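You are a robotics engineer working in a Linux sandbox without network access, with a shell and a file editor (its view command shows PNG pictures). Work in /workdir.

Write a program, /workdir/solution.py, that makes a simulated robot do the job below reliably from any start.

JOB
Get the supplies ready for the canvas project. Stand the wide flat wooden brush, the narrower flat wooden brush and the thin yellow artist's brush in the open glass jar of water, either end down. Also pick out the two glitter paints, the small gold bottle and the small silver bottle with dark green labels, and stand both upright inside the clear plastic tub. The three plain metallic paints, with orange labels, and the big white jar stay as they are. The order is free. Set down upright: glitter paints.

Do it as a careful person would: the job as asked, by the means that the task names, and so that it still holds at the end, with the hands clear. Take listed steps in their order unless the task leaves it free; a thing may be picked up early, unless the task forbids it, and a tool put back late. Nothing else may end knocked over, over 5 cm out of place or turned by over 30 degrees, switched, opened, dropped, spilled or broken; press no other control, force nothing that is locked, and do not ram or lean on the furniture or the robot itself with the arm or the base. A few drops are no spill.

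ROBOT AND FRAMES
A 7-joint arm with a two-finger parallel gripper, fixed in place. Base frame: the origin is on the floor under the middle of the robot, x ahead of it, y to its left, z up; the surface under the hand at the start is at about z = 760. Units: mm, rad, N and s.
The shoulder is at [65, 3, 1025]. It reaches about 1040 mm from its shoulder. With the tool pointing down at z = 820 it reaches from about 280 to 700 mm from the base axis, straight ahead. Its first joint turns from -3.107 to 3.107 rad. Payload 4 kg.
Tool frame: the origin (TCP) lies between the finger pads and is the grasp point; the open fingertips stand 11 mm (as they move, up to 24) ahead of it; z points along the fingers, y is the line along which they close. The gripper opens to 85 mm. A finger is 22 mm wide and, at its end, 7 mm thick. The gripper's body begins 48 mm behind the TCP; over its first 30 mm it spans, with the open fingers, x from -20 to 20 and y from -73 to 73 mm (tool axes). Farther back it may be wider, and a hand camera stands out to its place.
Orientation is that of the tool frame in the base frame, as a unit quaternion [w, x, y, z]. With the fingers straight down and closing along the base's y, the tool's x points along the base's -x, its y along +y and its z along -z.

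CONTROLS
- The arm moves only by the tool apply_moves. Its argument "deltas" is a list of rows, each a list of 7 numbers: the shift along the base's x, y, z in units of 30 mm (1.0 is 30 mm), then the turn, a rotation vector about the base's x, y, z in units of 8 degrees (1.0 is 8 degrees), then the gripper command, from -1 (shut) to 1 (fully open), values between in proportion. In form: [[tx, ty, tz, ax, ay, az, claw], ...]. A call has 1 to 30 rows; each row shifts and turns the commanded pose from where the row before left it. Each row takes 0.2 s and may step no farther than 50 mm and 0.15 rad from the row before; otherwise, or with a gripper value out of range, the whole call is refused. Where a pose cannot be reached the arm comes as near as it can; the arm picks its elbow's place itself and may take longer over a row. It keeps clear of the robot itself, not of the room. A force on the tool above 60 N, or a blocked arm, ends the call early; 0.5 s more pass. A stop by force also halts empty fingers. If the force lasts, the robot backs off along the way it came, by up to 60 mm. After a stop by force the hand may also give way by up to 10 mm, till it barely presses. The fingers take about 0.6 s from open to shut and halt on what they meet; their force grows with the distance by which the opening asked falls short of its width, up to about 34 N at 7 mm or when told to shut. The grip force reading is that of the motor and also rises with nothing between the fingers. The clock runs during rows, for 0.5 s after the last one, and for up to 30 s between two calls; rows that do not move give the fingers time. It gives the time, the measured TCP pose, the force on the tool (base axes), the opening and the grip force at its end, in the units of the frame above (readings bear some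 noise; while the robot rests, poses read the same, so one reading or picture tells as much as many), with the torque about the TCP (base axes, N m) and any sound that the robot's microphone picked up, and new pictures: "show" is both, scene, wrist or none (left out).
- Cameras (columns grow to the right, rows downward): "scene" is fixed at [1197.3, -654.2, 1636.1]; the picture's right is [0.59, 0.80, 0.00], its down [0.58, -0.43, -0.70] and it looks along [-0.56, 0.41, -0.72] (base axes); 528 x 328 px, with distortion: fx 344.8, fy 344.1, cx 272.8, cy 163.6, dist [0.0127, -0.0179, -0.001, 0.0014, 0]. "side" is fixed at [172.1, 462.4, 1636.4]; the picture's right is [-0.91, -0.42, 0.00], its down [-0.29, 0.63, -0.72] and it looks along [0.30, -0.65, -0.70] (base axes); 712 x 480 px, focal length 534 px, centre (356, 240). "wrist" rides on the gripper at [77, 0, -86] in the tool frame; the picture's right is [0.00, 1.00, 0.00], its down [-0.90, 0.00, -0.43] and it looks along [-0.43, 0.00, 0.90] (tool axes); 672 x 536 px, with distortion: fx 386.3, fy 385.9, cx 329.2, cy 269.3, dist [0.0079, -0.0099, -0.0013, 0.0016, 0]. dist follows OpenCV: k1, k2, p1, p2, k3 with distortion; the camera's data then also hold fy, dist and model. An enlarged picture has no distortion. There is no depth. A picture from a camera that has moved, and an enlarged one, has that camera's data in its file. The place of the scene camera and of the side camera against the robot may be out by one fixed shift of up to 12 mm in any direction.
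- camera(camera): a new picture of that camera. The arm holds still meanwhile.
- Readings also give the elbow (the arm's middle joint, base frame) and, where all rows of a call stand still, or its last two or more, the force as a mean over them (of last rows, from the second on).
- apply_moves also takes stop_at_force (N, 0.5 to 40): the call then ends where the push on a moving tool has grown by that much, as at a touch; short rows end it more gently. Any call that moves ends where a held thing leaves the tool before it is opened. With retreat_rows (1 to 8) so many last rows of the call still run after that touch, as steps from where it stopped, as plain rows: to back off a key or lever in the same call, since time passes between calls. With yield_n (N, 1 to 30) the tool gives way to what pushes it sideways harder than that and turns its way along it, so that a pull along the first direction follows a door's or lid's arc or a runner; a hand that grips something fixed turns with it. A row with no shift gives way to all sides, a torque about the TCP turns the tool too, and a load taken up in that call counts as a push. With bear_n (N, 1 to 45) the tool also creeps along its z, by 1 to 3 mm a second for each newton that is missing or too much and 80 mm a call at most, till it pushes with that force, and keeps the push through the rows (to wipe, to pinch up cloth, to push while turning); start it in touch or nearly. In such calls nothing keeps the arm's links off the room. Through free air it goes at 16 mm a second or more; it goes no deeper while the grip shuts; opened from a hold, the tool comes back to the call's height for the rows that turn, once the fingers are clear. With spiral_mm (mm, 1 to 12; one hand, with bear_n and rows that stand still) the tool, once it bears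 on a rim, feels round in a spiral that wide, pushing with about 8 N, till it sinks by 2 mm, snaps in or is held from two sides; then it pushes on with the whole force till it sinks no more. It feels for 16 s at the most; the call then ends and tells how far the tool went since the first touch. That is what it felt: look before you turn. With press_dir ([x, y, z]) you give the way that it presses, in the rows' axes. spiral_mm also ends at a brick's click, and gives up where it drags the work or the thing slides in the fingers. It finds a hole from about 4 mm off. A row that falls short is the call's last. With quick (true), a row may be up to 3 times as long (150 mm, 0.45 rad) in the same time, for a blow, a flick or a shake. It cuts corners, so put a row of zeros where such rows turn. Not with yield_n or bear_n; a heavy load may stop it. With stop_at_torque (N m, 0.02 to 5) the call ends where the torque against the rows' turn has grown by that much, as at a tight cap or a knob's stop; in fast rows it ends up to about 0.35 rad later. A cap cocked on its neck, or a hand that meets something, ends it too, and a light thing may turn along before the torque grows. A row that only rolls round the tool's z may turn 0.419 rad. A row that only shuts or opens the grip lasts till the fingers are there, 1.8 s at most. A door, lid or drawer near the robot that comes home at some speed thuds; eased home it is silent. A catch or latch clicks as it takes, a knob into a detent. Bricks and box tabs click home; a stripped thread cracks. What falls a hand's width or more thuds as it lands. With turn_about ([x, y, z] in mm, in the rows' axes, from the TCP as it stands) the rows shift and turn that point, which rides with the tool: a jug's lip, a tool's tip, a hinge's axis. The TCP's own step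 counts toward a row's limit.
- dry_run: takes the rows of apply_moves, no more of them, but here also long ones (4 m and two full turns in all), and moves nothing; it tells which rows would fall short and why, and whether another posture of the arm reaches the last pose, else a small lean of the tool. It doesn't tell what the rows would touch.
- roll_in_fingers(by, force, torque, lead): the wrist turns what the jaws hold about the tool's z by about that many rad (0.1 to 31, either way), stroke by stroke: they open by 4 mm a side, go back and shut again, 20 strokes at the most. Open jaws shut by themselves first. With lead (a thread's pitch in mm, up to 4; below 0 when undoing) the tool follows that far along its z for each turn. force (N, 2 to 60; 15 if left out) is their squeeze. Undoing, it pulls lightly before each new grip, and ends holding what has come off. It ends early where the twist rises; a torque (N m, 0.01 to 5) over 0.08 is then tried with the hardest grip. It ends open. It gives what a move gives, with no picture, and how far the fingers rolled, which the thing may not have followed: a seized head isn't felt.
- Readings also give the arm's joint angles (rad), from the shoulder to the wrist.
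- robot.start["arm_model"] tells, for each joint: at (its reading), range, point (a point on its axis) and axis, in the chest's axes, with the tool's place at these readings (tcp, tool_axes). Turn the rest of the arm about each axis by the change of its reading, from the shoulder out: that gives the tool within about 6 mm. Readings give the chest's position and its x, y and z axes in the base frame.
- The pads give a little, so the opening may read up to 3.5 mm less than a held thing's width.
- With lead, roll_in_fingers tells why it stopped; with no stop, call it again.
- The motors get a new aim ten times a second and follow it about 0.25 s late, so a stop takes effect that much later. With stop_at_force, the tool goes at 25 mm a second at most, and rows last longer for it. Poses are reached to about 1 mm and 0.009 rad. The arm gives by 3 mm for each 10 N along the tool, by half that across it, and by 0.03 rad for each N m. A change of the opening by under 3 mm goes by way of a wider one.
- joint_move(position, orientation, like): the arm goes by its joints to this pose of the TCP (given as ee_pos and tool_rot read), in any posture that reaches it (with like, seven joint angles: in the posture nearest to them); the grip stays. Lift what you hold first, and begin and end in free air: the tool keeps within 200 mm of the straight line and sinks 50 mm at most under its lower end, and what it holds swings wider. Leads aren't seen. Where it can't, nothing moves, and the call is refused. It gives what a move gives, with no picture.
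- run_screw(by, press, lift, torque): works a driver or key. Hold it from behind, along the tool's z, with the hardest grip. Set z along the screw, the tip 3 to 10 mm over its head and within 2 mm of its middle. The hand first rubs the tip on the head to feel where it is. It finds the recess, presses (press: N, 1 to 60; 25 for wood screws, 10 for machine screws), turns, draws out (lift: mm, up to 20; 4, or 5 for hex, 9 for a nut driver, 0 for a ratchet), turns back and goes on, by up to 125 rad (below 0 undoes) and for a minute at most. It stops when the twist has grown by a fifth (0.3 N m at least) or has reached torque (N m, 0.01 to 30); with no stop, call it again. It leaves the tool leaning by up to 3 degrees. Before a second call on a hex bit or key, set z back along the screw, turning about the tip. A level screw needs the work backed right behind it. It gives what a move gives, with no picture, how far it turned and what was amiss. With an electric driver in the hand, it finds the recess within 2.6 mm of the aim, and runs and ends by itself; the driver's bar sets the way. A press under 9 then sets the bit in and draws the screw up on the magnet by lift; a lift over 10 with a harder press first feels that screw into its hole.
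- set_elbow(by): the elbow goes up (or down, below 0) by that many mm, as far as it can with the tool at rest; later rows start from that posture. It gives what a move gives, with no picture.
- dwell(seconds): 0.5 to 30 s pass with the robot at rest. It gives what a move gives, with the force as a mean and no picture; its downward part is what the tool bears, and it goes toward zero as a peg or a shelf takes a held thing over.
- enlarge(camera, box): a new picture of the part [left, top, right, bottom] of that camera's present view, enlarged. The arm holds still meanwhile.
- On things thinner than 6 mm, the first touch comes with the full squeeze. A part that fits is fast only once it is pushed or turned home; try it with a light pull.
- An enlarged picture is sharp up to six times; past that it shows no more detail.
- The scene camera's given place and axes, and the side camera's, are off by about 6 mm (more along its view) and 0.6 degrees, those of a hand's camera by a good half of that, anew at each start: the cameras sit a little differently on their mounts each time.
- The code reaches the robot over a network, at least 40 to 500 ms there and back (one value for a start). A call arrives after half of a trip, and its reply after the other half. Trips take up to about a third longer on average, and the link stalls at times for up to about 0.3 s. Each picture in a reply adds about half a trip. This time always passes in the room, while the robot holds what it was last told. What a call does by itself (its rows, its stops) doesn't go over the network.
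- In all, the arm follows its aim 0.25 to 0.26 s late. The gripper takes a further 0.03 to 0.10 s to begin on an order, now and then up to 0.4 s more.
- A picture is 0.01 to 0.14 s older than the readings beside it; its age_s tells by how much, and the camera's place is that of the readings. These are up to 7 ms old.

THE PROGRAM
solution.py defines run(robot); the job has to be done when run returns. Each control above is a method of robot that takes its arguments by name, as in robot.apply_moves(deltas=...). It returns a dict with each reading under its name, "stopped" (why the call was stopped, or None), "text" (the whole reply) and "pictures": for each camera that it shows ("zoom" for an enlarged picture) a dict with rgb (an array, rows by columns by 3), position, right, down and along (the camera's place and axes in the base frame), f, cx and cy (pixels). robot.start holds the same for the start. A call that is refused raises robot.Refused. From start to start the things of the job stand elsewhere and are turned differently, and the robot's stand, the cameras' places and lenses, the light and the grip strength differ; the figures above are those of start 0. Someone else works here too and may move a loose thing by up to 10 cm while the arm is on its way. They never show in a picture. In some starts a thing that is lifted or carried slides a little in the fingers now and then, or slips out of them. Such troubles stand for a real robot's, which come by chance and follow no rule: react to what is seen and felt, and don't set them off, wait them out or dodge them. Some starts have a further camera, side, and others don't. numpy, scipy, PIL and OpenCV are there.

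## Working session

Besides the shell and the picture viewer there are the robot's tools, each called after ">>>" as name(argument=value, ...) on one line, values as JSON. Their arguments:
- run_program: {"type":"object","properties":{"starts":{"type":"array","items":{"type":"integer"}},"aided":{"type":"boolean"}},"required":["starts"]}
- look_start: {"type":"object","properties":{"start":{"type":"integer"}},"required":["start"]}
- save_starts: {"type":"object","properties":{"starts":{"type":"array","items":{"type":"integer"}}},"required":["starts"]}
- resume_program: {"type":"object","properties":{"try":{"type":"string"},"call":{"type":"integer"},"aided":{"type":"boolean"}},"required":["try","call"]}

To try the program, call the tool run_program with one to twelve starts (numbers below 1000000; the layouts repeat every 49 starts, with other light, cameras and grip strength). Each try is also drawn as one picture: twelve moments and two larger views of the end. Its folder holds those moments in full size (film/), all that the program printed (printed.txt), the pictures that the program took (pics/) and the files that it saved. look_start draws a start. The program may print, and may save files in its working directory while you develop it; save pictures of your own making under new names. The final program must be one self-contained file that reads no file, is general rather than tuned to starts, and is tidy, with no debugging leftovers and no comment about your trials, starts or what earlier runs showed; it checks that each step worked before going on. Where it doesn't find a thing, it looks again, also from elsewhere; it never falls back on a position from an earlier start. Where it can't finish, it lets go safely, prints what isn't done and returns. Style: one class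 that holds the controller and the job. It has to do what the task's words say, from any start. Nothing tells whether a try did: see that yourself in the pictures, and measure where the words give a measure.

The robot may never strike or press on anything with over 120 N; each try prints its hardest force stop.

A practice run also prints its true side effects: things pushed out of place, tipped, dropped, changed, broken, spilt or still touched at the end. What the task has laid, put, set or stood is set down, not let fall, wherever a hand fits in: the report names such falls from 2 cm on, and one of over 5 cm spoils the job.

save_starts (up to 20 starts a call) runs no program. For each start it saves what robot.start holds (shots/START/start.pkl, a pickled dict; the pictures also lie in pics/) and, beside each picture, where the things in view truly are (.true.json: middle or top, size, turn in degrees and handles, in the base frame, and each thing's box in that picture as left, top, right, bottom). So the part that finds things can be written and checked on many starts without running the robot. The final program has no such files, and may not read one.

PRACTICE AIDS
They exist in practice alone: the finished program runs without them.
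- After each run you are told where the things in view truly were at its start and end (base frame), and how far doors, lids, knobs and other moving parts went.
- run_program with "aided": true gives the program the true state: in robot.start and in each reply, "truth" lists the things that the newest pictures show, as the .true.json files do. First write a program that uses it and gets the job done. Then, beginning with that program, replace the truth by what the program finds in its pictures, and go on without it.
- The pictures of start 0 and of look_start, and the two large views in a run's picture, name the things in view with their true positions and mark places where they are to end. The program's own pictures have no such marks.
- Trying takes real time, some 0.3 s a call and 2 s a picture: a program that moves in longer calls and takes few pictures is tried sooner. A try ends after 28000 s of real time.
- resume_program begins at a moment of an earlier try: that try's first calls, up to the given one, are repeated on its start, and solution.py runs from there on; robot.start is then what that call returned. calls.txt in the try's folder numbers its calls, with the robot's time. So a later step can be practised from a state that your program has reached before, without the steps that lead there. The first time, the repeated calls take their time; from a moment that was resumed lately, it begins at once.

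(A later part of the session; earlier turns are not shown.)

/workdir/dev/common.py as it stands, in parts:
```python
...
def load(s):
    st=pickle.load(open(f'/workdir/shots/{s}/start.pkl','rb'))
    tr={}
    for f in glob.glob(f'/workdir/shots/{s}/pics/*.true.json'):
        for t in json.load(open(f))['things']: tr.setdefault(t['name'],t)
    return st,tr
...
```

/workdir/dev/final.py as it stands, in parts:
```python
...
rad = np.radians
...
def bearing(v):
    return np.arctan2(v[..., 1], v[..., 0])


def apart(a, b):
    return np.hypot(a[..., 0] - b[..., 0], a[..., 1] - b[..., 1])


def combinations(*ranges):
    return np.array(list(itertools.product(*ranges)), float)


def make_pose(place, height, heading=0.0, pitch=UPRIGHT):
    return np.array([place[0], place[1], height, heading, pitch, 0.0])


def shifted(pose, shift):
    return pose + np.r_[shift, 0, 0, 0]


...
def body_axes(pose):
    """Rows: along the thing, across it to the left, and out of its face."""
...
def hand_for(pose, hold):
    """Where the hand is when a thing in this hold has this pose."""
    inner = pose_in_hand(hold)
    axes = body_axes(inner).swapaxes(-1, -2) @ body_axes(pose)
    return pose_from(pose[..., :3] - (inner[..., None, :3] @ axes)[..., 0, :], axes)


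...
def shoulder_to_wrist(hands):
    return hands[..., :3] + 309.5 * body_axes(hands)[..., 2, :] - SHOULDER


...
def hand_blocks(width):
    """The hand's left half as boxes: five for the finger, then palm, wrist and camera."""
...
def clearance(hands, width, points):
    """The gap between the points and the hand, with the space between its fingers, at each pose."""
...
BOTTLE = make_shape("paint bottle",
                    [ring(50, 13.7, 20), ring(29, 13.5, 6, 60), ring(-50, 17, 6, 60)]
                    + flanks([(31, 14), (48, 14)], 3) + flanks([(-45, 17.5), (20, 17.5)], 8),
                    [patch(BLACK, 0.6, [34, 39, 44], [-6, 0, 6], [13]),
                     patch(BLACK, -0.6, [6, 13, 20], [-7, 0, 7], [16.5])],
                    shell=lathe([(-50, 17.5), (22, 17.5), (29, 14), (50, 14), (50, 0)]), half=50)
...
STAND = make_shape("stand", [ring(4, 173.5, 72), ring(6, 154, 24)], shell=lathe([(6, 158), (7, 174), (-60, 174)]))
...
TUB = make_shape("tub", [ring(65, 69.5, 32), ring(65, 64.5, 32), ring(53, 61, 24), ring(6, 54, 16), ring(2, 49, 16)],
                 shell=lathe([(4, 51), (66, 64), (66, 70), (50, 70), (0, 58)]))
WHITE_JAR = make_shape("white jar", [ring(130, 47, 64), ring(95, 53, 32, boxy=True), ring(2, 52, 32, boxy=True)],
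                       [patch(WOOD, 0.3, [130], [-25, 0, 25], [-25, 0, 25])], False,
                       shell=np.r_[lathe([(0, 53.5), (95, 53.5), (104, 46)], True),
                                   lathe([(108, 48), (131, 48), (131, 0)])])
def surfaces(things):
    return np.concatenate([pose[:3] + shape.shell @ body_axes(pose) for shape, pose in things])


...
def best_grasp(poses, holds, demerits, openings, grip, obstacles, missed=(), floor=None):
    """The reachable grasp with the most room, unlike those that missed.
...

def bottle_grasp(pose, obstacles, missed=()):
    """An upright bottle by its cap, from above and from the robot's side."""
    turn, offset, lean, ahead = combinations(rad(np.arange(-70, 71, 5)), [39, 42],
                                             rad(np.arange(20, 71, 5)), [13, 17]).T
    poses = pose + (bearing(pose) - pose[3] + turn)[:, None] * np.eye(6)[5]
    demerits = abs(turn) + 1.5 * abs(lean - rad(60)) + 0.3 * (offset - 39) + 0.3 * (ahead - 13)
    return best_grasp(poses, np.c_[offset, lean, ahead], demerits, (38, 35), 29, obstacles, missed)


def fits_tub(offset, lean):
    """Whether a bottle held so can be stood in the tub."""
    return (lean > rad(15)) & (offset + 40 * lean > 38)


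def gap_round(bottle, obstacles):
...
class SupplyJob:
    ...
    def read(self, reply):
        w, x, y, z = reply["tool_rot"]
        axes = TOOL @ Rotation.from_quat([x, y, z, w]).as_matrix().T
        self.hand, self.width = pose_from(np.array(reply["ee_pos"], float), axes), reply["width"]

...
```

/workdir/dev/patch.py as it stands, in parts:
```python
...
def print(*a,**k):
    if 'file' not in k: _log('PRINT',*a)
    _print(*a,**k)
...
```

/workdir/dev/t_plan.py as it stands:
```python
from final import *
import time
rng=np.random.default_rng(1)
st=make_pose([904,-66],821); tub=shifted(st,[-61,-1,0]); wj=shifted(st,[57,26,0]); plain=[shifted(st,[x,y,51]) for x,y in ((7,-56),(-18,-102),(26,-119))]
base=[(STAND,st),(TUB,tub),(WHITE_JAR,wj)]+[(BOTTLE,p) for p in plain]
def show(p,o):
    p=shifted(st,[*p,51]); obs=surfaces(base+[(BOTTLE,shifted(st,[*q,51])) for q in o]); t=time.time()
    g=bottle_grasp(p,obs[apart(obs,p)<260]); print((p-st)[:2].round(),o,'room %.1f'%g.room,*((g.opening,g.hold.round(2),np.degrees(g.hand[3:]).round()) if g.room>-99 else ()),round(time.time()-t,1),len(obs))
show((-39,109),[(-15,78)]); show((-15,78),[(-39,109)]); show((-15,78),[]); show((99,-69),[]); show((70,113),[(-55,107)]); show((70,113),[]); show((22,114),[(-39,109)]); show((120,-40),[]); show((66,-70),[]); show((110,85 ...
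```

```bash
cd /workdir; cat dev/patch.py; cat dev/t_plan2.py; tail -75 runs/033_start42/calls.txt | head -40
```

```text
# ---- dev only
import pickle, time, traceback
_shots=[]; _t0=time.time()
def _log(*a):
    with open('log.txt','a') as f: print(*a,file=f)
np.set_printoptions(suppress=True)
def _p(p): return '%s %s'%(np.round(p[:3],1),np.round(np.degrees(p[3:])).astype(int))
def _wrap(name,after=None,before=None):
    orig=getattr(SupplyJob,name)
    def f(self,*a,**k):
        if before: before(self,*a,**k)
        r=orig(self,*a,**k)
        if after: after(self,r,*a,**k)
        return r
    setattr(SupplyJob,name,f)
_truth={}
def _rd(self,r,reply):
    self._last=reply
_wrap('read',_rd)
def _mv(self,r,targets,step=None,**k):
    t=targets[-1] if isinstance(targets,(list,tuple)) else targets; L=self._last
    _log('   mv' if step else '   jm',_p(t),'err',np.round((self.hand-t)[:3],1),'q',np.round(L['joint angles'],1),'w',L['width'],'g',L['grip_force'],'t',L['clock'],k or '',(r or '')[:50])
_wrap('move',_mv); _wrap('swing',_mv)
_wrap('can_go',lambda self,r,*a: r or _log('   DRY FAIL',_p(a[-1])))
def _sn(self,r,*a):
    c=dict(r); c['png']=cv2.imencode('.png',c.pop('rgb'))[1]; c['mount']=self.mount; c['white']=self.white; c['T']=dict(_truth); _shots.append(c); _log('   shot',len(_shots)-1)
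_wrap('snap',_sn); _wrap('zoom',_sn)
_wrap('survey',lambda s,r:_log('SURVEY',_p(s.stand),_p(s.jar),s.mount.round(1),s.white))
_wrap('search',lambda s,r,pl:_log('SEARCH',pl[:2].round(),{k:_p(v[1]) for k,v in r.items()}))
_wrap('refit_hold',lambda s,r,v:_log('HOLD',s.held.hold[0].round(1),np.degrees(s.held.hold[1]).round(),s.held.hold[2].round(1)))
_wrap('read_stand',lambda s,r:_log('STAND tub',r[0][:2].round(1),'wj',r[1][:2].round(1),'bar %.2f'%s.glitter_bar,*['%s %.2f'%(b.pose[:2].round(),b.glitter) for b in r[2]]))
_wrap('pick',None,lambda s,sh,p,g,a:_log('PICK',sh.name,_p(p),'room %.1f'%g.room,'open',g.opening,'hold',g.hold.round(2),'hand',_p(g.hand)))
_wrap('drag',None,lambda s,f,w,sh:_log('DRAG',_p(f.hand),f.opening,'room %.1f'%f.room,f.hold.round(1),sh.round()))
_wrap('find_fallen',lambda s,r,*a:_log('FALLEN',*map(_p,r)))
_settle=settle_either_way
def settle_either_way(p,v,f):
    r=_settle(p,v,f); _log('  settle',_p(p),'->','%.2f %.2f'%(r[0],match(FALLEN_OUTLINE,r[1],v)),_p(r[1])); return r
for _n in ('put_in_jar','put_in_tub','set_aside','get_clear','release'): _wrap(_n,None,lambda s,*a,_n=_n,**k:_log(_n.upper(),'real %.0f'%(time.time()-_t0)))
_locate,_lying,_label,_print=locate,locate_lying,read_label,print
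def locate(shape,views,starts,*a,**k):
    r=_locate(shape,views,starts,*a,**k)
    if len(a)<4 or a[0]<5: _log('  locate',shape.name,_p(r[0][1]),[round(float(s),2) for s,_ in r[:7]])
    return r
def locate_lying(shape,*a):
    r=_lying(shape,*a); _log('  lying',shape.name,*['%.2f %s;'%(s,_p(p)) for s,p in r[:3 if shape is FALLEN else 1]]); return r
def read_label(*a):
    r=_label(*a); _log('   label',a[0][:2].round(),np.round(r,3)); return r
def print(*a,**k):
    if 'file' not in k: _log('PRINT',*a)
    _print(*a,**k)
def run(robot):
    _jm=robot.joint_move
    def jm(**k):
        try: return _jm(**k)
        except robot.Refused as e: _log('   JM REFUSED',np.round(k['position']),np.round(k['like'],2),str(e)[:40]); raise
    try: robot.joint_move=jm
    except Exception: pass
    job=SupplyJob(robot); _am=robot.apply_moves; _cam=robot.camera; rng=np.random.default_rng(); st={'held':None,'left':0}
    def cam(**k):
        if time.time()-_t0>CAP_S: _log('REAL TIME CAP'); raise KeyboardInterrupt
        r=_cam(**k)
        for t in r.get('truth') or []: _truth[t['name']]=t
        return r
    def am(deltas,**k):
        if job.held is not st['held']:
            st['held']=job.held; st['left']=-1
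            if job.held and DROPS.get(job.held.shape.name,0)>0 and rng.random()<DROP_P:
                DROPS[job.held.shape.name]-=1; st['left']=rng.uniform(*DROP_AT[job.held.shape is BOTTLE])
        if st['left']>0 and job.held:
            deltas=[list(d) for d in deltas]
            for i,d in enumerate(deltas):
                st['left']-=30*np.linalg.norm(d[:3])
                if st['left']<=0:
                    deltas=(deltas+[[0]*6+[-1]]*3)[:30]
                    for e in deltas[i:i+3]: e[6]=(job.width+8)/42.5-1
                    deltas+=[[0]*6+[-1]]*min(3,30-len(deltas)); _log('DROP INJECTED row',i); break
        return _am(deltas=deltas,**k)
    robot.apply_moves=am; robot.camera=cam
    if SKIP: job.stand_brush=lambda shape:True
    if SKIP_PAINT: job.stand_glitter=lambda:True
    try: job.run()
    except KeyboardInterrupt: pass
    except Exception: _log(traceback.format_exc()); raise
    finally: pickle.dump(_shots,open('shots.pkl','wb')); _log('END real %.0f'%(time.time()-_t0))
CAP_S=4500; DROPS={}; DROP_P=0.8; DROP_AT={True:(30,230),False:(20,900)}; SKIP=SKIP_PAINT=False
exec(open('t_plan.py').read().split('def show')[0])
obs=surfaces(base)
for p in ((99,-69),(66,-70),(70,-110),(120,-40),(110,85),(70,113)):
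    pose=shifted(st,[*p,51]); o=obs[(apart(obs,pose)<260)&(obs[:,2]>860)]; print(p)
    for lean in (15,20,25,30,35,40,45,50):
        out=[]
        for ahead in (13,19):
          for op in (38,34):
            T=rad(np.arange(-50,51,2.5)); P=np.array([make_pose(pose,pose[2],bearing(pose)+t) for t in T]); H=hand_for(P,np.tile([42,rad(lean),ahead],(len(T),1)))
            span=lambda H:np.linalg.norm(H[:,:3]+309.5*body_axes(H)[:,2]-SHOULDER,axis=1)
            ok=span(H)<728
            if not ok.any(): continue
            c=clearance(H[ok],op,o); i=c.argmax(); h=H[ok][i]; x,y,z=body_axes(h)@(o-h[:3]).T
            D=np.array([np.max([b[0,0]-x,x-b[0,1],abs(y)-b[1,1],b[2,0]-z,z-b[2,1]],0) for b in hand_blocks(op)]); bi,pi=np.unravel_index(D.argmin(),D.shape)
            out.append('%5.1f t%3.0f sp%.0f/%.0f b%d %s'%(c[i],np.degrees(T[ok][i]),span(h[None])[0],span(shifted(h,UP*115)[None])[0],bi,(o[pi]-st[:3]*[1,1,0]).round().astype(int)))
        if out: print('  ',lean,' | '.join(out))
276 505.3 s apply_moves
277 506.3 s apply_moves
278 506.5 s camera
279 506.7 s enlarge
280 507.8 s apply_moves
281 513.0 s joint_move
282 513.1 s dry_run
283 515.1 s apply_moves
284 516.1 s apply_moves
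285 516.3 s camera
286 516.5 s enlarge
287 519.3 s apply_moves
288 530.9 s joint_move
289 531.0 s dry_run
290 533.0 s apply_moves
291 534.1 s apply_moves
292 534.2 s camera
293 534.5 s enlarge
294 535.6 s apply_moves
295 540.4 s joint_move
296 540.5 s dry_run
297 542.2 s apply_moves
298 543.2 s apply_moves
299 543.4 s camera
300 543.6 s enlarge
301 544.7 s apply_moves
302 549.9 s joint_move
303 550.0 s dry_run
304 551.9 s apply_moves
305 552.9 s apply_moves
306 553.1 s camera
307 553.3 s enlarge
308 556.3 s apply_moves
309 565.6 s joint_move
310 565.8 s dry_run
311 567.8 s apply_moves
312 568.8 s apply_moves
313 569.0 s camera
314 569.2 s enlarge
315 570.4 s apply_moves
```

```bash
cd /workdir; python3 - <<'E'
from PIL import Image
ims=[Image.open(f'runs/033_start42/pics/{n}_zoom.png') for n in (312,319,326)]
print([i.size for i in ims])
W=sum(i.size[0] for i in ims); H=max(i.size[1] for i in ims)
o=Image.new('RGB',(W,H)); x=0
for i in ims: o.paste(i,(x,0)); x+=i.size[0]
o.save('dev/a.png')
E
cat runs/033_start42/pics/311_wrist.json; cat runs/033_start42/pics/312_zoom.json; ls shots/3 shots/3/pics; python3 - <<'E'
import json,glob,numpy as np
for s in range(30):
    T={}
    for f in glob.glob(f'/workdir/shots/{s}/pics/*.true.json'):
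        d=json.load(open(f))
        items=d if isinstance(d,list) else d.get('things',d)
        if s==0 and not T: print(str(d)[:600])
        for t in (items if isinstance(items,list) else items.values()):
            if isinstance(t,dict) and 'middle' in t: T[t.get('name')]=t
    try:
        st=T['round display stand']; c=np.array(st['middle'][:2]); k=[k for k in st if 'turn' in k][0]; a=np.radians(st[k]+90); R=np.array([[np.cos(a),np.sin(a)],[-np.sin(a),np.cos(a)]])
        print(s,(R@c).round(),round(np.degrees(a)),{n[:12]:(R@(np.array(t['middle'][:2])-c)).round().tolist() for n,t in T.items() if 'paint bottle' in n or 'tub' in n})
    except Exception as e: print(s,e)
E
```

```text
[(672, 538), (672, 538), (672, 538)]
{"position": [791.0, -191.0, 1128.5], "right": [0.6074, -0.7944, 0.0009], "down": [-0.6323, -0.4841, -0.6049], "along": [0.4809, 0.3668, -0.7963], "f": 386.3, "cx": 329.2, "cy": 269.3, "fy": 385.9, "dist": [0.0079, -0.0099, -0.0013, 0.0016, 0], "model": "radial", "age_s": 0.025}{"position": [791.0, -191.0, 1128.6], "right": [0.6073, -0.7945, 0.0009], "down": [-0.6323, -0.4841, -0.6049], "along": [0.481, 0.3668, -0.7963], "f": 615.4, "cx": 337.2, "cy": 281.3, "age_s": 0.051}shots/3:
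pics
start.pkl

shots/3/pics:
000_scene.json
000_scene.png
000_scene.true.json
000_side.json
000_side.png
000_side.true.json
000_wrist.json
000_wrist.png
000_wrist.true.json
{'time_s': 0.0, 'things': [{'name': 'wide chip brush', 'centre': [686.0, -132.0, 803.0], 'size': [194.0, 48.0, 8.0], 'yaw': -10.0, 'tilt': 29, 'foot_top_z': [754.0, 852.0], 'box': [176, 312, 223, 468]}, {'name': 'rinsing jar', 'centre': [318.0, -446.0, 817.0], 'size': [88.0, 88.0, 115.0], 'yaw': -110.0, 'tilt': 0, 'foot_top_z': [760.0, 875.0]}, {'name': 'round display stand', 'centre': [904.0, -66.0, 794.0], 'size': [347.0, 347.0, 68.0], 'yaw': -90.0, 'tilt': 0, 'foot_top_z': [760.0, 828.0], 'box': [146, 417, 386, 546]}, {'name': 'narrow chip brush', 'centre': [682.0, -88.0, 806.0], 'size': [1
{'time_s': 0.0, 'things': [{'name': 'wide chip brush', 'centre': [686.0, -132.0, 803.0], 'size': [194.0, 48.0, 8.0], 'yaw': -10.0, 'tilt': 29, 'foot_top_z': [754.0, 852.0], 'box': [215, 242, 289, 308]}, {'name': 'rinsing jar', 'centre': [318.0, -446.0, 817.0], 'size': [88.0, 88.0, 115.0], 'yaw': -110.0, 'tilt': 0, 'foot_top_z': [760.0, 875.0], 'box': [444, 199, 488, 260]}, {'name': 'round display stand', 'centre': [904.0, -66.0, 794.0], 'size': [347.0, 347.0, 68.0], 'yaw': -90.0, 'tilt': 0, 'foot_top_z': [760.0, 828.0], 'box': [63, 205, 232, 336]}, {'name': 'narrow chip brush', 'centre': [682.
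{'time_s': 0.0, 'things': [{'name': 'wide chip brush', 'centre': [686.0, -132.0, 803.0], 'size': [194.0, 48.0, 8.0], 'yaw': -10.0, 'tilt': 29, 'foot_top_z': [754.0, 852.0], 'box': [296, 178, 336, 207]}, {'name': 'rinsing jar', 'centre': [318.0, -446.0, 817.0], 'size': [88.0, 88.0, 115.0], 'yaw': -110.0, 'tilt': 0, 'foot_top_z': [760.0, 875.0], 'box': [154, 143, 186, 184]}, {'name': 'round display stand', 'centre': [904.0, -66.0, 794.0], 'size': [347.0, 347.0, 68.0], 'yaw': -90.0, 'tilt': 0, 'foot_top_z': [760.0, 828.0], 'box': [318, 175, 445, 287]}, {'name': 'narrow chip brush', 'centre': [682
0 'round display stand'
1 'round display stand'
2 'round display stand'
3 'round display stand'
4 'round display stand'
5 'round display stand'
6 'round display stand'
7 'round display stand'
8 'round display stand'
9 'round display stand'
10 'round display stand'
11 'round display stand'
12 'round display stand'
13 'round display stand'
14 'round display stand'
15 'round display stand'
16 'round display stand'
17 'round display stand'
18 'round display stand'
19 'round display stand'
20 'round display stand'
21 'round display stand'
22 'round display stand'
23 'round display stand'
24 'round display stand'
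25 'round display stand'
26 'round display stand'
27 'round display stand'
28 'round display stand'
29 'round display stand'
```

View /workdir/dev/a.png

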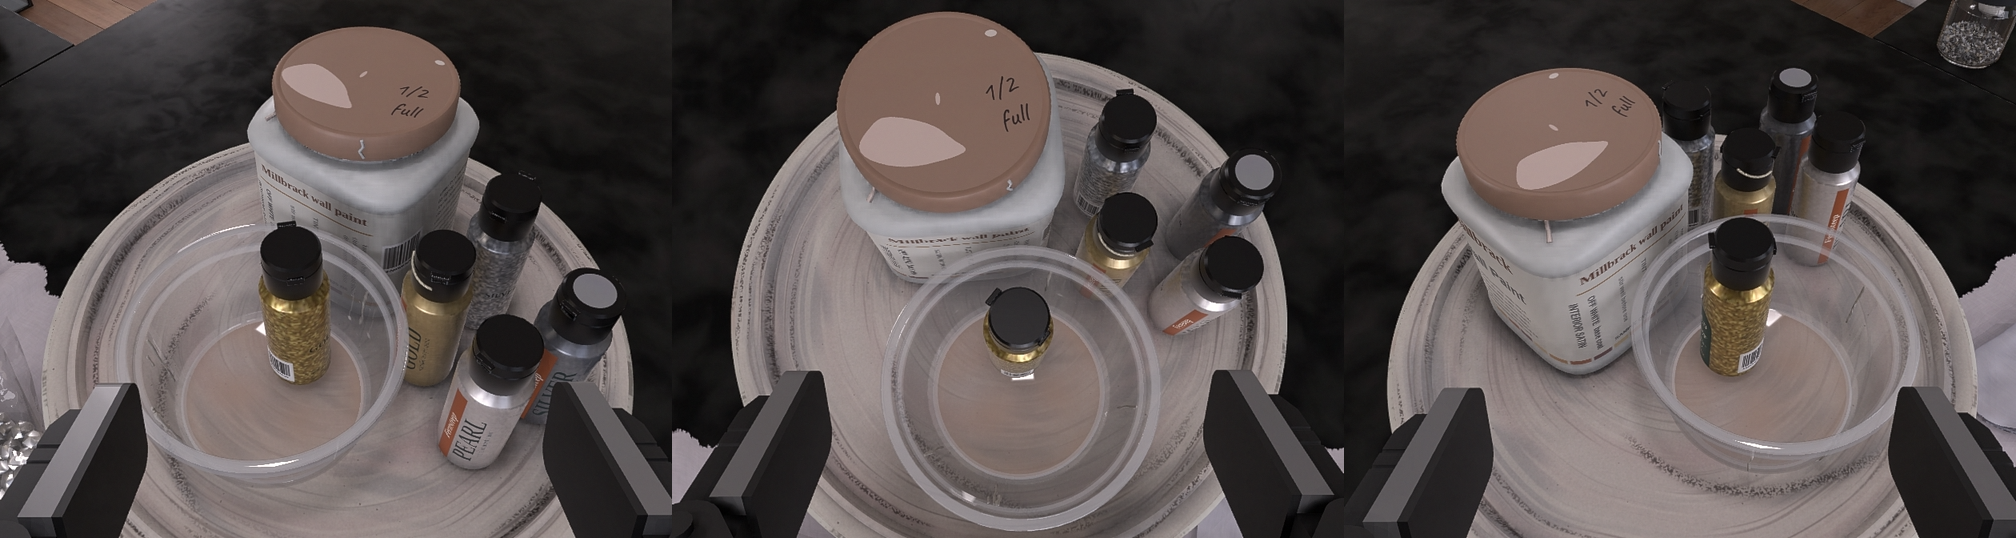

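```bash
cd /workdir/dev; cat t_plan.py; cat > t_42.py <<'E'
from final import *
np.set_printoptions(suppress=True)
st=make_pose([954,-66],821); tub=make_pose([893,-67],821); wj=make_pose([1011,-40],821,rad(1))
B=[make_pose(p,872) for p in ([961,-122],[936,-168],[986,-184])]
pose=make_pose([1014,-129],872)
obs=surfaces([(STAND,st),(TUB,tub),(WHITE_JAR,wj)]+[(BOTTLE,b) for b in B]+[(BOTTLE,make_pose([917,-67],876))])
o=obs[(apart(obs,pose)<260)]
g=bottle_grasp(pose,o); print(g)
span=lambda H:np.linalg.norm(shoulder_to_wrist(H),axis=-1)
o=o[o[:,2]>860]
for lean in (20,25,30,35,40,45,50,60):
  for off in (39,42,45):
    out=[]
    for ahead in (13,19):
      for op in (35,):
        T=rad(np.arange(-60,61,2.5)); P=pose+(bearing(pose)-pose[3]+T)[:,None]*np.eye(6)[5]; H=hand_for(P,np.tile([off,rad(lean),ahead],(len(T),1)))
        for lim in (725,735,900):
          ok=span(H)<lim
          if not ok.any(): continue
          c=clearance(H[ok],op,o); i=c.argmax(); h=H[ok][i]; x,y,z=body_axes(h)@(o-h[:3]).T
          D=np.array([np.max([b[0,0]-x,x-b[0,1],abs(y)-b[1,1],b[2,0]-z,z-b[2,1]],0) for b in hand_blocks(op)]); bi,pi=np.unravel_index(D.argmin(),D.shape)
          out.append('a%d %5.1f t%3.0f sp%.0f b%d %s'%(ahead,c[i],np.degrees(T[ok][i]),span(h),bi,(o[pi]).round().astype(int)))
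    print('  ',lean,off,' | '.join(dict.fromkeys(out)))
E
python3 t_42.py
python3 - <<'E'
import json,glob,numpy as np
for s in range(30):
    T={}
    for f in glob.glob(f'/workdir/shots/{s}/pics/*.true.json'):
        for t in json.load(open(f))['things']: T[t['name']]=t
    st=T['round display stand']; c=np.array(st['centre'][:2]); a=np.radians(st['yaw']+90); R=np.array([[np.cos(a),np.sin(a)],[-np.sin(a),np.cos(a)]])
    print(s,(R@c).round(),round(np.degrees(a)),{n[:9]:(R@(np.array(t['centre'][:2])-c)).round().astype(int).tolist() for n,t in sorted(T.items()) if ('glitter paint bottle' in n or (s==0 and 'paint bottle' in n))})
E
```

```text
from final import *
import time
rng=np.random.default_rng(1)
st=make_pose([904,-66],821); tub=shifted(st,[-61,-1,0]); wj=shifted(st,[57,26,0]); plain=[shifted(st,[x,y,51]) for x,y in ((7,-56),(-18,-102),(26,-119))]
base=[(STAND,st),(TUB,tub),(WHITE_JAR,wj)]+[(BOTTLE,p) for p in plain]
def show(p,o):
    p=shifted(st,[*p,51]); obs=surfaces(base+[(BOTTLE,shifted(st,[*q,51])) for q in o]); t=time.time()
    g=bottle_grasp(p,obs[apart(obs,p)<260]); print((p-st)[:2].round(),o,'room %.1f'%g.room,*((g.opening,g.hold.round(2),np.degrees(g.hand[3:]).round()) if g.room>-99 else ()),round(time.time()-t,1),len(obs))
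show((-39,109),[(-15,78)]); show((-15,78),[(-39,109)]); show((-15,78),[]); show((99,-69),[]); show((70,113),[(-55,107)]); show((70,113),[]); show((22,114),[(-39,109)]); show((120,-40),[]); show((66,-70),[]); show((110,85),[]);show((70,-110),[])
namespace(hand=array([1000.09045025, -129.66808425,  923.75079942,    0.04799373,
         -0.95993109,    0.        ]), hold=array([42.        ,  0.61086524, 17.        ]), way_out=array([0., 0., 1.]), opening=38, grip=29, room=np.float32(-3.1127367), merit=np.float64(-7.637572032723217), slant=array([0., 0., 0.]), rise=50)
   20 39 a13 -13.2 t  0 sp658 b2 [ 973 -115  922] | a13 -10.1 t 60 sp853 b3 [ 961 -136  922] | a19 -12.7 t 30 sp712 b2 [ 961 -128  922] | a19 -12.6 t 38 sp742 b2 [ 961 -132  922]
   20 42 a13 -12.1 t  0 sp658 b2 [ 973 -129  922] | a13 -10.0 t 60 sp853 b2 [ 993 -172  922] | a19 -10.5 t 22 sp687 b2 [ 968 -134  922] | a19 -10.2 t 60 sp852 b2 [ 993 -172  922]
   20 45 a13  -9.5 t 15 sp673 b2 [ 971 -112  922] | a13  -7.3 t 60 sp853 b2 [ 993 -172  922] | a19  -8.1 t  7 sp656 b2 [ 968 -115  922] | a19  -7.3 t 60 sp852 b2 [ 993 -172  922]
   25 39 a13 -11.6 t 15 sp684 b2 [ 971 -112  922] | a13  -8.9 t 60 sp856 b2 [ 993 -172  922] | a19  -9.7 t  7 sp668 b2 [ 968 -115  922] | a19  -8.9 t 60 sp855 b2 [ 993 -172  922]
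   25 42 a13  -9.3 t  2 sp669 b2 [ 975 -122  922] | a13  -6.1 t 60 sp856 b2 [ 993 -172  922] | a19  -7.5 t 18 sp684 b2 [ 971 -132  922] | a19  -6.1 t 60 sp855 b2 [ 993 -172  922]
   25 45 a13  -6.6 t  5 sp671 b2 [ 975 -122  922] | a13  -3.7 t 58 sp843 b2 [ 996 -174  922] | a19  -5.3 t  2 sp664 b2 [ 973 -115  922] | a19  -3.4 t 60 sp855 b2 [ 993 -172  922]
   30 39 a13  -8.5 t  2 sp684 b4 [976 -73 939] | a13  -5.9 t 60 sp859 b3 [ 958 -127  922] | a19  -7.0 t  5 sp680 b2 [ 971 -122  922] | a19  -4.8 t 60 sp858 b2 [ 993 -172  922]
   30 42 a13  -6.1 t  7 sp687 b2 [ 975 -122  922] | a13  -3.8 t 60 sp860 b3 [ 965 -131  922] | a19  -4.6 t  7 sp682 b2 [ 973 -129  922] | a19  -2.2 t 60 sp859 b2 [ 993 -172  922]
   30 45 a13  -3.7 t 10 sp690 b2 [ 975 -122  922] | a13  -1.6 t 60 sp860 b3 [ 961 -128  922] | a19  -2.6 t 10 sp685 b2 [ 973 -129  922] | a19   0.4 t 60 sp859 b2 [ 993 -172  922]
   35 39 a13  -5.6 t 10 sp706 b2 [ 975 -122  922] | a13  -4.0 t 60 sp865 b3 [ 961 -128  922] | a19  -4.3 t  7 sp699 b2 [ 973 -115  922] | a19  -1.2 t 60 sp864 b3 [ 965 -136  922]
   35 42 a13  -3.6 t 12 sp710 b4 [976 -73 948] | a13  -1.9 t 60 sp865 b2 [ 968 -134  922] | a19  -2.1 t 12 sp705 b2 [ 973 -115  922] | a19   0.6 t 60 sp864 b3 [ 961 -132  922]
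   35 45 a13  -1.6 t 18 sp718 b2 [ 975 -118  922] | a13  -1.1 t 60 sp865 b2 [ 965 -136  922] | a19   0.3 t 15 sp710 b2 [ 975 -126  922] | a19   1.5 t 60 sp864 b2 [ 961 -136  922]
   40 39 a13  -7.3 t  7 sp723 b4 [976 -73 944] | a13  -2.9 t 15 sp732 b2 [ 975 -118  922] | a13  -2.7 t 60 sp871 b2 [ 968 -134  922] | a19  -2.7 t 12 sp724 b4 [976 -73 952] | a19  -1.8 t 18 sp732 b2 [ 971 -112  922] | a19   0.9 t 60 sp870 b3 [ 961 -132  922]
   40 42 a13  -7.3 t  7 sp723 b4 [976 -73 948] | a13  -2.9 t 15 sp732 b4 [976 -73 952] | a13  -1.1 t 60 sp871 b2 [ 965 -136  922] | a19  -2.2 t 12 sp725 b3 [988 -82 944] | a19   0.2 t 18 sp732 b2 [ 982 -170  922] | a19   1.5 t 60 sp871 b2 [ 961 -136  922]
   40 45 a13  -7.3 t  7 sp724 b4 [976 -73 952] | a13  -2.9 t 15 sp732 b4 [976 -73 952] | a13   0.2 t 20 sp741 b3 [988 -82 944] | a19  -3.3 t 10 sp722 b3 [988 -82 948] | a19   0.4 t 18 sp733 b3 [988 -82 948] | a19   2.8 t 60 sp871 b2 [ 961 -136  922]
   45 39 a13  -1.4 t 20 sp760 b2 [ 990 -170  922] | a19   1.5 t 60 sp878 b2 [ 961 -136  922]
   45 42 a13   0.4 t 60 sp879 b2 [ 965 -136  922] | a19   3.2 t 58 sp869 b2 [ 961 -132  922]
   45 45 a13   2.5 t 60 sp879 b2 [ 965 -136  922] | a19   4.7 t 60 sp879 b1 [ 975 -126  922]
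   50 39 a13   0.3 t 55 sp871 b2 [ 968 -129  922] | a19   3.1 t 55 sp870 b2 [ 961 -132  922]
   50 42 a13   2.1 t 60 sp888 b2 [ 965 -131  922] | a19   4.9 t 53 sp862 b2 [ 961 -128  922]
   50 45 a13   4.3 t 60 sp888 b2 [ 961 -132  922] | a19   7.0 t 38 sp818 b2 [ 961 -112  922]
   60 39 a13   3.7 t 42 sp866 b2 [ 971 -122  922] | a19   6.7 t 45 sp870 b0 [ 975 -122  922]
   60 42 a13   5.7 t 42 sp866 b2 [ 966 -119  922] | a19   7.2 t 45 sp871 b0 [1012  -93  913]
   60 45 a13   6.3 t 50 sp884 b0 [1007  -94  913] | a19   7.7 t 48 sp877 b0 [1007  -93  917]
0 [904. -66.] 0 {'gold glit': [-39, 109], 'silver gl': [-15, 78]}
1 [ 904. -116.] 0 {'gold glit': [-39, 109], 'silver gl': [-15, 78]}
2 [904.  34.] 0 {'gold glit': [99, -69], 'silver gl': [-53, 113]}
3 [904. -16.] 0 {'gold glit': [70, 113], 'silver gl': [-55, 107]}
4 [904. -66.] 0 {'gold glit': [-39, 109], 'silver gl': [-15, 78]}
5 [904. -66.] 0 {'gold glit': [-39, 109], 'silver gl': [-15, 78]}
6 [ 904. -166.] 0 {'gold glit': [-39, 109], 'silver gl': [-15, 78]}
7 [904. -66.] 0 {'gold glit': [-39, 109], 'silver gl': [-15, 78]}
8 [904.  34.] 0 {'gold glit': [-39, 109], 'silver gl': [-15, 78]}
9 [904. -66.] 0 {'gold glit': [-39, 109], 'silver gl': [-15, 78]}
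10 [904. -66.] 0 {'gold glit': [-39, 109], 'silver gl': [-15, 78]}
11 [904. -16.] 0 {'gold glit': [-39, 109], 'silver gl': [-15, 78]}
12 [904. -66.] 0 {'gold glit': [-39, 109], 'silver gl': [-15, 78]}
13 [ 904. -116.] 0 {'gold glit': [-39, 109], 'silver gl': [-15, 78]}
14 [904. -16.] 0 {'gold glit': [-39, 109], 'silver gl': [-15, 78]}
15 [904. -66.] 0 {'gold glit': [-39, 109], 'silver gl': [-15, 78]}
16 [904. 134.] 0 {'gold glit': [-76, 105], 'silver gl': [-15, 78]}
17 [904. -66.] 0 {'gold glit': [-39, 109], 'silver gl': [-15, 78]}
18 [904. -66.] 0 {'gold glit': [-39, 109], 'silver gl': [-15, 78]}
19 [904. -66.] 0 {'gold glit': [-39, 109], 'silver gl': [-15, 78]}
20 [ 904. -116.] 0 {'gold glit': [-39, 109], 'silver gl': [-15, 78]}
21 [904. -66.] 0 {'gold glit': [-39, 109], 'silver gl': [-15, 78]}
22 [904. -66.] 0 {'gold glit': [-39, 109], 'silver gl': [22, 114]}
23 [904. -66.] 0 {'gold glit': [-39, 109], 'silver gl': [-15, 78]}
24 [904. -66.] 0 {'gold glit': [-39, 109], 'silver gl': [-15, 78]}
25 [904. -66.] 0 {'gold glit': [-39, 109], 'silver gl': [-15, 78]}
26 [904. -16.] -45 {'gold glit': [-38, 109], 'silver gl': [-14, 78]}
27 [904. -66.] 0 {'gold glit': [-39, 109], 'silver gl': [-15, 78]}
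28 [904.  34.] 0 {'gold glit': [-39, 109], 'silver gl': [-15, 78]}
29 [904. -16.] 0 {'gold glit': [-39, 109], 'silver gl': [-15, 78]}
```

```bash
cd /workdir/dev; nproc; cat > t_sweep.py <<'E'
from final import *
import multiprocessing as mp
np.set_printoptions(suppress=True)
def shallow(pose, obstacles, missed=()):
    turn, offset, lean, ahead = combinations(rad(np.arange(-70, 71, 5)), [42, 45], rad(np.arange(20, 71, 5)), [17, 19]).T
    poses = pose + (bearing(pose) - pose[3] + turn)[:, None] * np.eye(6)[5]
    demerits = abs(turn) + 1.5 * abs(lean - rad(60)) + 0.3 * (offset - 39) + 0.3 * (ahead - 13)
    return best_grasp(poses, np.c_[offset, lean, ahead], demerits, (38, 35), 29, obstacles, missed)
def job(a):
    c,p=a
    st=make_pose(c,821); tub=shifted(st,[-61,-1,0]); wj=shifted(st,[57,26,0]); plain=[shifted(st,[x,y,51]) for x,y in ((7,-56),(-18,-102),(26,-119))]
    pose=shifted(st,[*p,51])
    others=surfaces([(TUB,tub),(WHITE_JAR,wj)]+[(BOTTLE,q) for q in plain])
    if apart(others,pose).min()<17.5+10 or apart(pose,tub)<70 or apart(pose,wj)<60: return None
    obs=np.r_[others,surfaces([(STAND,st)])]; o=obs[apart(obs,pose)<260]
    g=bottle_grasp(pose,o); h=shallow(pose,o) if g.room<1 else g
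    return c,p,round(float(np.hypot(*pose[:2]))),round(float(g.room),1),round(float(h.room),1),(h.hold.round(2),h.opening) if h.room>-99 else None
A=[(c,(x,y)) for c in ((904,-66),(954,-66),(904,134),(904,-166)) for x in range(-135,136,15) for y in range(-135,136,15) if np.hypot(x,y)<136]
with mp.Pool() as P: R=[r for r in P.map(job,A) if r]
for c in ((904,-66),(954,-66),(904,134),(904,-166)):
    r=[x for x in R if x[0]==c]; print(c,len(r),'fail old',sum(x[3]<-2 for x in r),'new',sum(x[4]<-2 for x in r))
    for x in r:
        if x[3]<0: print('   ',x[1:])
E
time OMP_NUM_THREADS=1 python3 t_sweep.py
```

```text
2
(904, -66) 36 fail old 4 new 4
    ((90, -60), 1002, -0.4, 1.1, (array([42.  ,  0.52, 19.  ]), 35))
    ((105, -60), 1017, -4.4, -2.4, (array([45.  ,  0.44, 19.  ]), 38))
    ((120, -60), 1032, -7.6, -7.1, (array([42.  ,  0.44, 19.  ]), 38))
    ((120, -45), 1030, -12.3, -11.7, (array([42. ,  0.7, 19. ]), 38))
    ((135, -15), 1042, -12.9, -12.9, (array([42.  ,  0.61, 17.  ]), 38))
(954, -66) 36 fail old 12 new 6
    ((60, -75), 1024, -0.4, 2.1, (array([45. ,  0.7, 19. ]), 38))
    ((60, -60), 1022, -3.6, 0.0, (array([45.  ,  0.61, 19.  ]), 38))
    ((75, -105), 1043, -2.6, -0.2, (array([45.  ,  0.61, 19.  ]), 38))
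    ((75, -90), 1041, -2.8, 0.0, (array([45.  ,  0.61, 19.  ]), 38))
    ((75, -75), 1039, -4.8, -1.4, (array([45.  ,  0.52, 17.  ]), 38))
    ((75, -60), 1037, -4.1, -1.5, (array([45.  ,  0.44, 19.  ]), 38))
    ((90, -90), 1056, -0.3, 2.3, (array([45.  ,  0.52, 17.  ]), 38))
    ((90, -75), 1053, -4.1, -1.4, (array([45.  ,  0.44, 19.  ]), 38))
    ((90, -60), 1052, -5.4, -5.4, (array([42.  ,  0.44, 17.  ]), 38))
    ((105, -75), 1068, -9.0, -4.8, (array([42.  ,  0.44, 19.  ]), 38))
    ((105, -60), 1066, -12.2, -8.0, (array([45.  ,  0.35, 19.  ]), 38))
    ((120, -60), 1081, -12.8, -12.8, (array([42.  ,  0.35, 17.  ]), 38))
    ((120, -45), 1080, -14.1, -14.1, (array([42.  ,  0.35, 17.  ]), 38))
    ((135, -15), 1092, -31.2, -24.6, (array([45.  ,  0.35, 19.  ]), 38))
(904, 134) 36 fail old 2 new 2
    ((120, -60), 1027, -1.2, 0.3, (array([42.  ,  0.52, 19.  ]), 38))
    ((120, -45), 1028, -4.1, -3.0, (array([45.  ,  0.44, 17.  ]), 38))
    ((135, -15), 1046, -12.9, -12.9, (array([42.  ,  0.35, 17.  ]), 38))
(904, -166) 36 fail old 6 new 5
    ((60, -75), 994, -0.7, 2.4, (array([45. ,  0.7, 19. ]), 38))
    ((60, -60), 990, -0.7, -0.0, (array([45.  ,  0.61, 19.  ]), 38))
    ((75, -105), 1016, -0.7, 2.6, (array([45. ,  0.7, 19. ]), 38))
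    ((75, -90), 1012, -0.5, 2.0, (array([45. ,  0.7, 19. ]), 38))
    ((75, -75), 1008, -0.8, 1.6, (array([45.  ,  0.61, 17.  ]), 38))
    ((75, -60), 1005, -1.3, 0.1, (array([45.  ,  0.52, 19.  ]), 38))
    ((90, -75), 1023, -1.0, 0.8, (array([42.  ,  0.52, 19.  ]), 38))
    ((90, -60), 1019, -4.3, -2.4, (array([45.  ,  0.44, 19.  ]), 38))
    ((105, -75), 1037, -4.1, -1.7, (array([45.  ,  0.44, 17.  ]), 38))
    ((105, -60), 1034, -10.0, -8.9, (array([45.  ,  0.35, 19.  ]), 38))
    ((120, -60), 1049, -12.4, -12.4, (array([42.  ,  0.44, 17.  ]), 38))
    ((120, -45), 1046, -12.2, -12.8, (array([42.  ,  0.35, 17.  ]), 38))
    ((135, -15), 1055, -17.4, -15.2, (array([45.  ,  0.44, 19.  ]), 38))
real	0m18.031s
user	0m34.824s
sys	0m0.131s
```

```bash
cd /workdir/dev; python3 - <<'E'
s=open('final.py').read()
a=s.index('def bottle_grasp('); b=s.index('def fits_tub(')
s=s[:a]+'''def bottle_grasp(pose, obstacles, missed=()):
    """An upright bottle by its cap, from above and from the robot's side; in a tight spot, by the cap's top."""
    for offsets, aheads in (([39, 42], [13, 17]), ([42, 45], [17, 19])):
        turn, offset, lean, ahead = combinations(rad(np.arange(-70, 71, 5)), offsets,
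                                                 rad(np.arange(20, 71, 5)), aheads).T
        poses = pose + (bearing(pose) - pose[3] + turn)[:, None] * np.eye(6)[5]
        demerits = abs(turn) + 1.5 * abs(lean - rad(60)) + 0.3 * (offset - 39) + 0.3 * (ahead - 13)
        grasp = best_grasp(poses, np.c_[offset, lean, ahead], demerits, (38, 35), 29, obstacles, missed)
        if grasp.room > -0.5:
            break
    return grasp


'''+s[b:]
open('final.py','w').write(s)
E
cp final.py final_v10.py; cp final.py ../solution.py; python3 t_42.py | head -3
```

```text
namespace(hand=array([ 998.5782674 , -131.09876138,  927.89795229,    0.1352602 ,
         -0.95993109,    0.        ]), hold=array([45.        ,  0.61086524, 19.        ]), way_out=array([0., 0., 1.]), opening=38, grip=29, room=np.float32(0.3440628), merit=np.float64(-4.645741790032798), slant=array([0., 0., 0.]), rise=50)
   20 39 a13 -13.2 t  0 sp658 b2 [ 973 -115  922] | a13 -10.1 t 60 sp853 b3 [ 961 -136  922] | a19 -12.7 t 30 sp712 b2 [ 961 -128  922] | a19 -12.6 t 38 sp742 b2 [ 961 -132  922]
```

>>> run_program(starts=[42,91,140])

```text
start 42: the program ran to its end; ended at 587 s after 330 calls; force stops 0; side effects: none; picture: runs/034_start42/film.png
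truly, at the start (base frame, mm): wide chip brush middle [736.0, -132.0, 803.0], turned -10.0 degrees; rinsing jar middle [363.0, -236.0, 817.0], turned 106.0 degrees; round display stand middle [954.0, -66.0, 794.0], turned -90.0 degrees; narrow chip brush middle [732.0, -88.0, 806.0], turned -6.0 degrees; yellow artist brush middle [725.0, -64.0, 802.0], turned 0.0 degrees; gold glitter paint bottle middle [904.0, 42.0, 867.0], turned 146.0 degrees; clear mixing tub middle [893.0, -67.0, 854.0], turned -90.0 degrees; silver glitter paint bottle middle [1014.0, -129.0, 867.0], turned 99.0 degrees
truly, at the end (base frame, mm): wide chip brush middle [361.0, -257.0, 853.0], turned 83.0 degrees; rinsing jar middle [363.0, -236.0, 817.0], turned 106.0 degrees; round display stand middle [954.0, -66.0, 794.0], turned -90.0 degrees; narrow chip brush middle [358.0, -247.0, 852.0], turned 82.0 degrees; yellow artist brush middle [364.0, -233.0, 847.0], turned 77.0 degrees; gold glitter paint bottle middle [916.0, -68.0, 871.0], turned 137.0 degrees; clear mixing tub middle [893.0, -67.0, 854.0], turned -90.0 degrees; silver glitter paint bottle middle [871.0, -65.0, 871.0], turned 88.0 degrees; silver glitter paint flip lid middle [872.0, -65.0, 923.0], turned to -0.0 degrees (shut 0.0, open 150.0); black bottle cap middle [871.0, -65.0, 912.0], turned 88.0 degrees; gold glitter paint flip lid middle [916.0, -68.0, 923.0], turned to -0.0 degrees (shut 0.0, open 150.0); black bottle cap middle [916.0, -68.0, 912.0], turned 137.0 degrees; brown jar lid middle [1011.0, -40.0, 945.0], turned -89.0 degrees; gold paint flip lid middle [961.0, -122.0, 919.0], turned to -0.0 degrees (shut 0.0, open 150.0); black bottle cap middle [961.0, -122.0, 908.0], turned -98.0 degrees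; base paint jar middle [1011.0, -40.0, 885.0], turned -89.0 degrees
truly, parts that move: pearl paint flip lid turns from 0 (shut) to 150 (open) degrees: -0 at the start, -0 to -0 on the way, -0 at the end; gold paint flip lid turns from 0 (shut) to 150 (open) degrees: -0 at the start, -0 to -0 on the way, -0 at the end; silver paint flip lid turns from 0 (shut) to 150 (open) degrees: -0 at the start, -0 to -0 on the way, -0 at the end; silver glitter paint flip lid turns from 0 (shut) to 150 (open) degrees: -0 at the start, -0 to 0.1 on the way, -0 at the end; gold glitter paint flip lid turns from 0 (shut) to 150 (open) degrees: -0 at the start, -0 to 0.1 on the way, -0 at the end
Done.

start 91: the program ran to its end; ended at 562 s after 330 calls; force stops 0; side effects: none; picture: runs/034_start91/film.png
truly, at the start (base frame, mm): wide chip brush middle [736.0, -132.0, 803.0], turned -10.0 degrees; rinsing jar middle [363.0, -236.0, 817.0], turned 107.0 degrees; round display stand middle [954.0, -66.0, 794.0], turned -90.0 degrees; narrow chip brush middle [732.0, -88.0, 806.0], turned -6.0 degrees; yellow artist brush middle [725.0, -64.0, 802.0], turned 0.0 degrees; gold glitter paint bottle middle [904.0, 42.0, 867.0], turned 146.0 degrees; clear mixing tub middle [893.0, -67.0, 854.0], turned -90.0 degrees; silver glitter paint bottle middle [1014.0, -129.0, 867.0], turned 99.0 degrees; drop cloth middle [693.0, -90.0, 763.0]
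truly, at the end (base frame, mm): wide chip brush middle [358.0, -256.0, 852.0], turned 81.0 degrees; rinsing jar middle [363.0, -236.0, 817.0], turned 106.0 degrees; round display stand middle [954.0, -66.0, 794.0], turned -90.0 degrees; narrow chip brush middle [361.0, -247.0, 851.0], turned 79.0 degrees; yellow artist brush middle [365.0, -233.0, 847.0], turned 78.0 degrees; gold glitter paint bottle middle [914.0, -67.0, 871.0], turned 139.0 degrees; clear mixing tub middle [893.0, -67.0, 854.0], turned -90.0 degrees; silver glitter paint bottle middle [872.0, -65.0, 871.0], turned 88.0 degrees; silver glitter paint flip lid middle [872.0, -65.0, 923.0], turned to 0.0 degrees (shut 0.0, open 150.0); black bottle cap middle [872.0, -65.0, 912.0], turned 88.0 degrees; gold glitter paint flip lid middle [914.0, -67.0, 923.0], turned to -0.0 degrees (shut 0.0, open 150.0); black bottle cap middle [914.0, -67.0, 912.0], turned 139.0 degrees; brown jar lid middle [1011.0, -40.0, 945.0], turned -89.0 degrees; gold paint flip lid middle [961.0, -122.0, 919.0], turned to -0.0 degrees (shut 0.0, open 150.0); black bottle cap middle [961.0, -122.0, 908.0], turned -98.0 degrees; base paint jar middle [1011.0, -40.0, 885.0], turned -89.0 degrees
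truly, parts that move: pearl paint flip lid turns from 0 (shut) to 150 (open) degrees: -0 at the start, -0 to -0 on the way, -0 at the end; gold paint flip lid turns from 0 (shut) to 150 (open) degrees: -0 at the start, -0 to -0 on the way, -0 at the end; silver paint flip lid turns from 0 (shut) to 150 (open) degrees: -0 at the start, -0 to -0 on the way, -0 at the end; silver glitter paint flip lid turns from 0 (shut) to 150 (open) degrees: -0 at the start, -0 to -0 on the way, 0 at the end; gold glitter paint flip lid turns from 0 (shut) to 150 (open) degrees: -0 at the start, -0 to -0 on the way, -0 at the end
Done.

start 140: the program ran to its end; ended at 697 s after 330 calls; force stops 0; side effects: none; picture: runs/034_start140/film.png
truly, at the start (base frame, mm): wide chip brush middle [736.0, -132.0, 803.0], turned -10.0 degrees; rinsing jar middle [363.0, -236.0, 817.0], turned 107.0 degrees; round display stand middle [954.0, -66.0, 794.0], turned -90.0 degrees; narrow chip brush middle [732.0, -88.0, 806.0], turned -6.0 degrees; yellow artist brush middle [725.0, -64.0, 802.0], turned 0.0 degrees; gold glitter paint bottle middle [904.0, 42.0, 867.0], turned 146.0 degrees; clear mixing tub middle [893.0, -67.0, 854.0], turned -90.0 degrees; silver glitter paint bottle middle [1014.0, -129.0, 867.0], turned 99.0 degrees
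truly, at the end (base frame, mm): wide chip brush middle [360.0, -256.0, 852.0], turned 82.0 degrees; rinsing jar middle [363.0, -236.0, 817.0], turned 106.0 degrees; round display stand middle [954.0, -65.0, 794.0], turned -90.0 degrees; narrow chip brush middle [361.0, -247.0, 851.0], turned 82.0 degrees; yellow artist brush middle [364.0, -232.0, 847.0], turned 80.0 degrees; gold glitter paint bottle middle [920.0, -66.0, 871.0], turned 123.0 degrees; clear mixing tub middle [893.0, -67.0, 854.0], turned -90.0 degrees; silver glitter paint bottle middle [872.0, -66.0, 871.0], turned 87.0 degrees; silver glitter paint flip lid middle [872.0, -66.0, 923.0], turned to -0.0 degrees (shut 0.0, open 150.0); black bottle cap middle [872.0, -66.0, 912.0], turned 87.0 degrees; gold glitter paint flip lid middle [920.0, -66.0, 923.0], turned to -0.0 degrees (shut 0.0, open 150.0); black bottle cap middle [920.0, -66.0, 912.0], turned 123.0 degrees; brown jar lid middle [1011.0, -40.0, 945.0], turned -89.0 degrees; gold paint flip lid middle [961.0, -122.0, 919.0], turned to -0.0 degrees (shut 0.0, open 150.0); black bottle cap middle [961.0, -122.0, 908.0], turned -98.0 degrees; base paint jar middle [1011.0, -40.0, 885.0], turned -89.0 degrees
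truly, parts that move: pearl paint flip lid turns from 0 (shut) to 150 (open) degrees: -0 at the start, -0 to -0 on the way, -0 at the end; gold paint flip lid turns from 0 (shut) to 150 (open) degrees: -0 at the start, -0 to -0 on the way, -0 at the end; silver paint flip lid turns from 0 (shut) to 150 (open) degrees: -0 at the start, -0 to -0 on the way, -0 at the end; silver glitter paint flip lid turns from 0 (shut) to 150 (open) degrees: -0 at the start, -0 to 0.2 on the way, -0 at the end; gold glitter paint flip lid turns from 0 (shut) to 150 (open) degrees: -0 at the start, -0 to 0.2 on the way, -0 at the end
Done.
```

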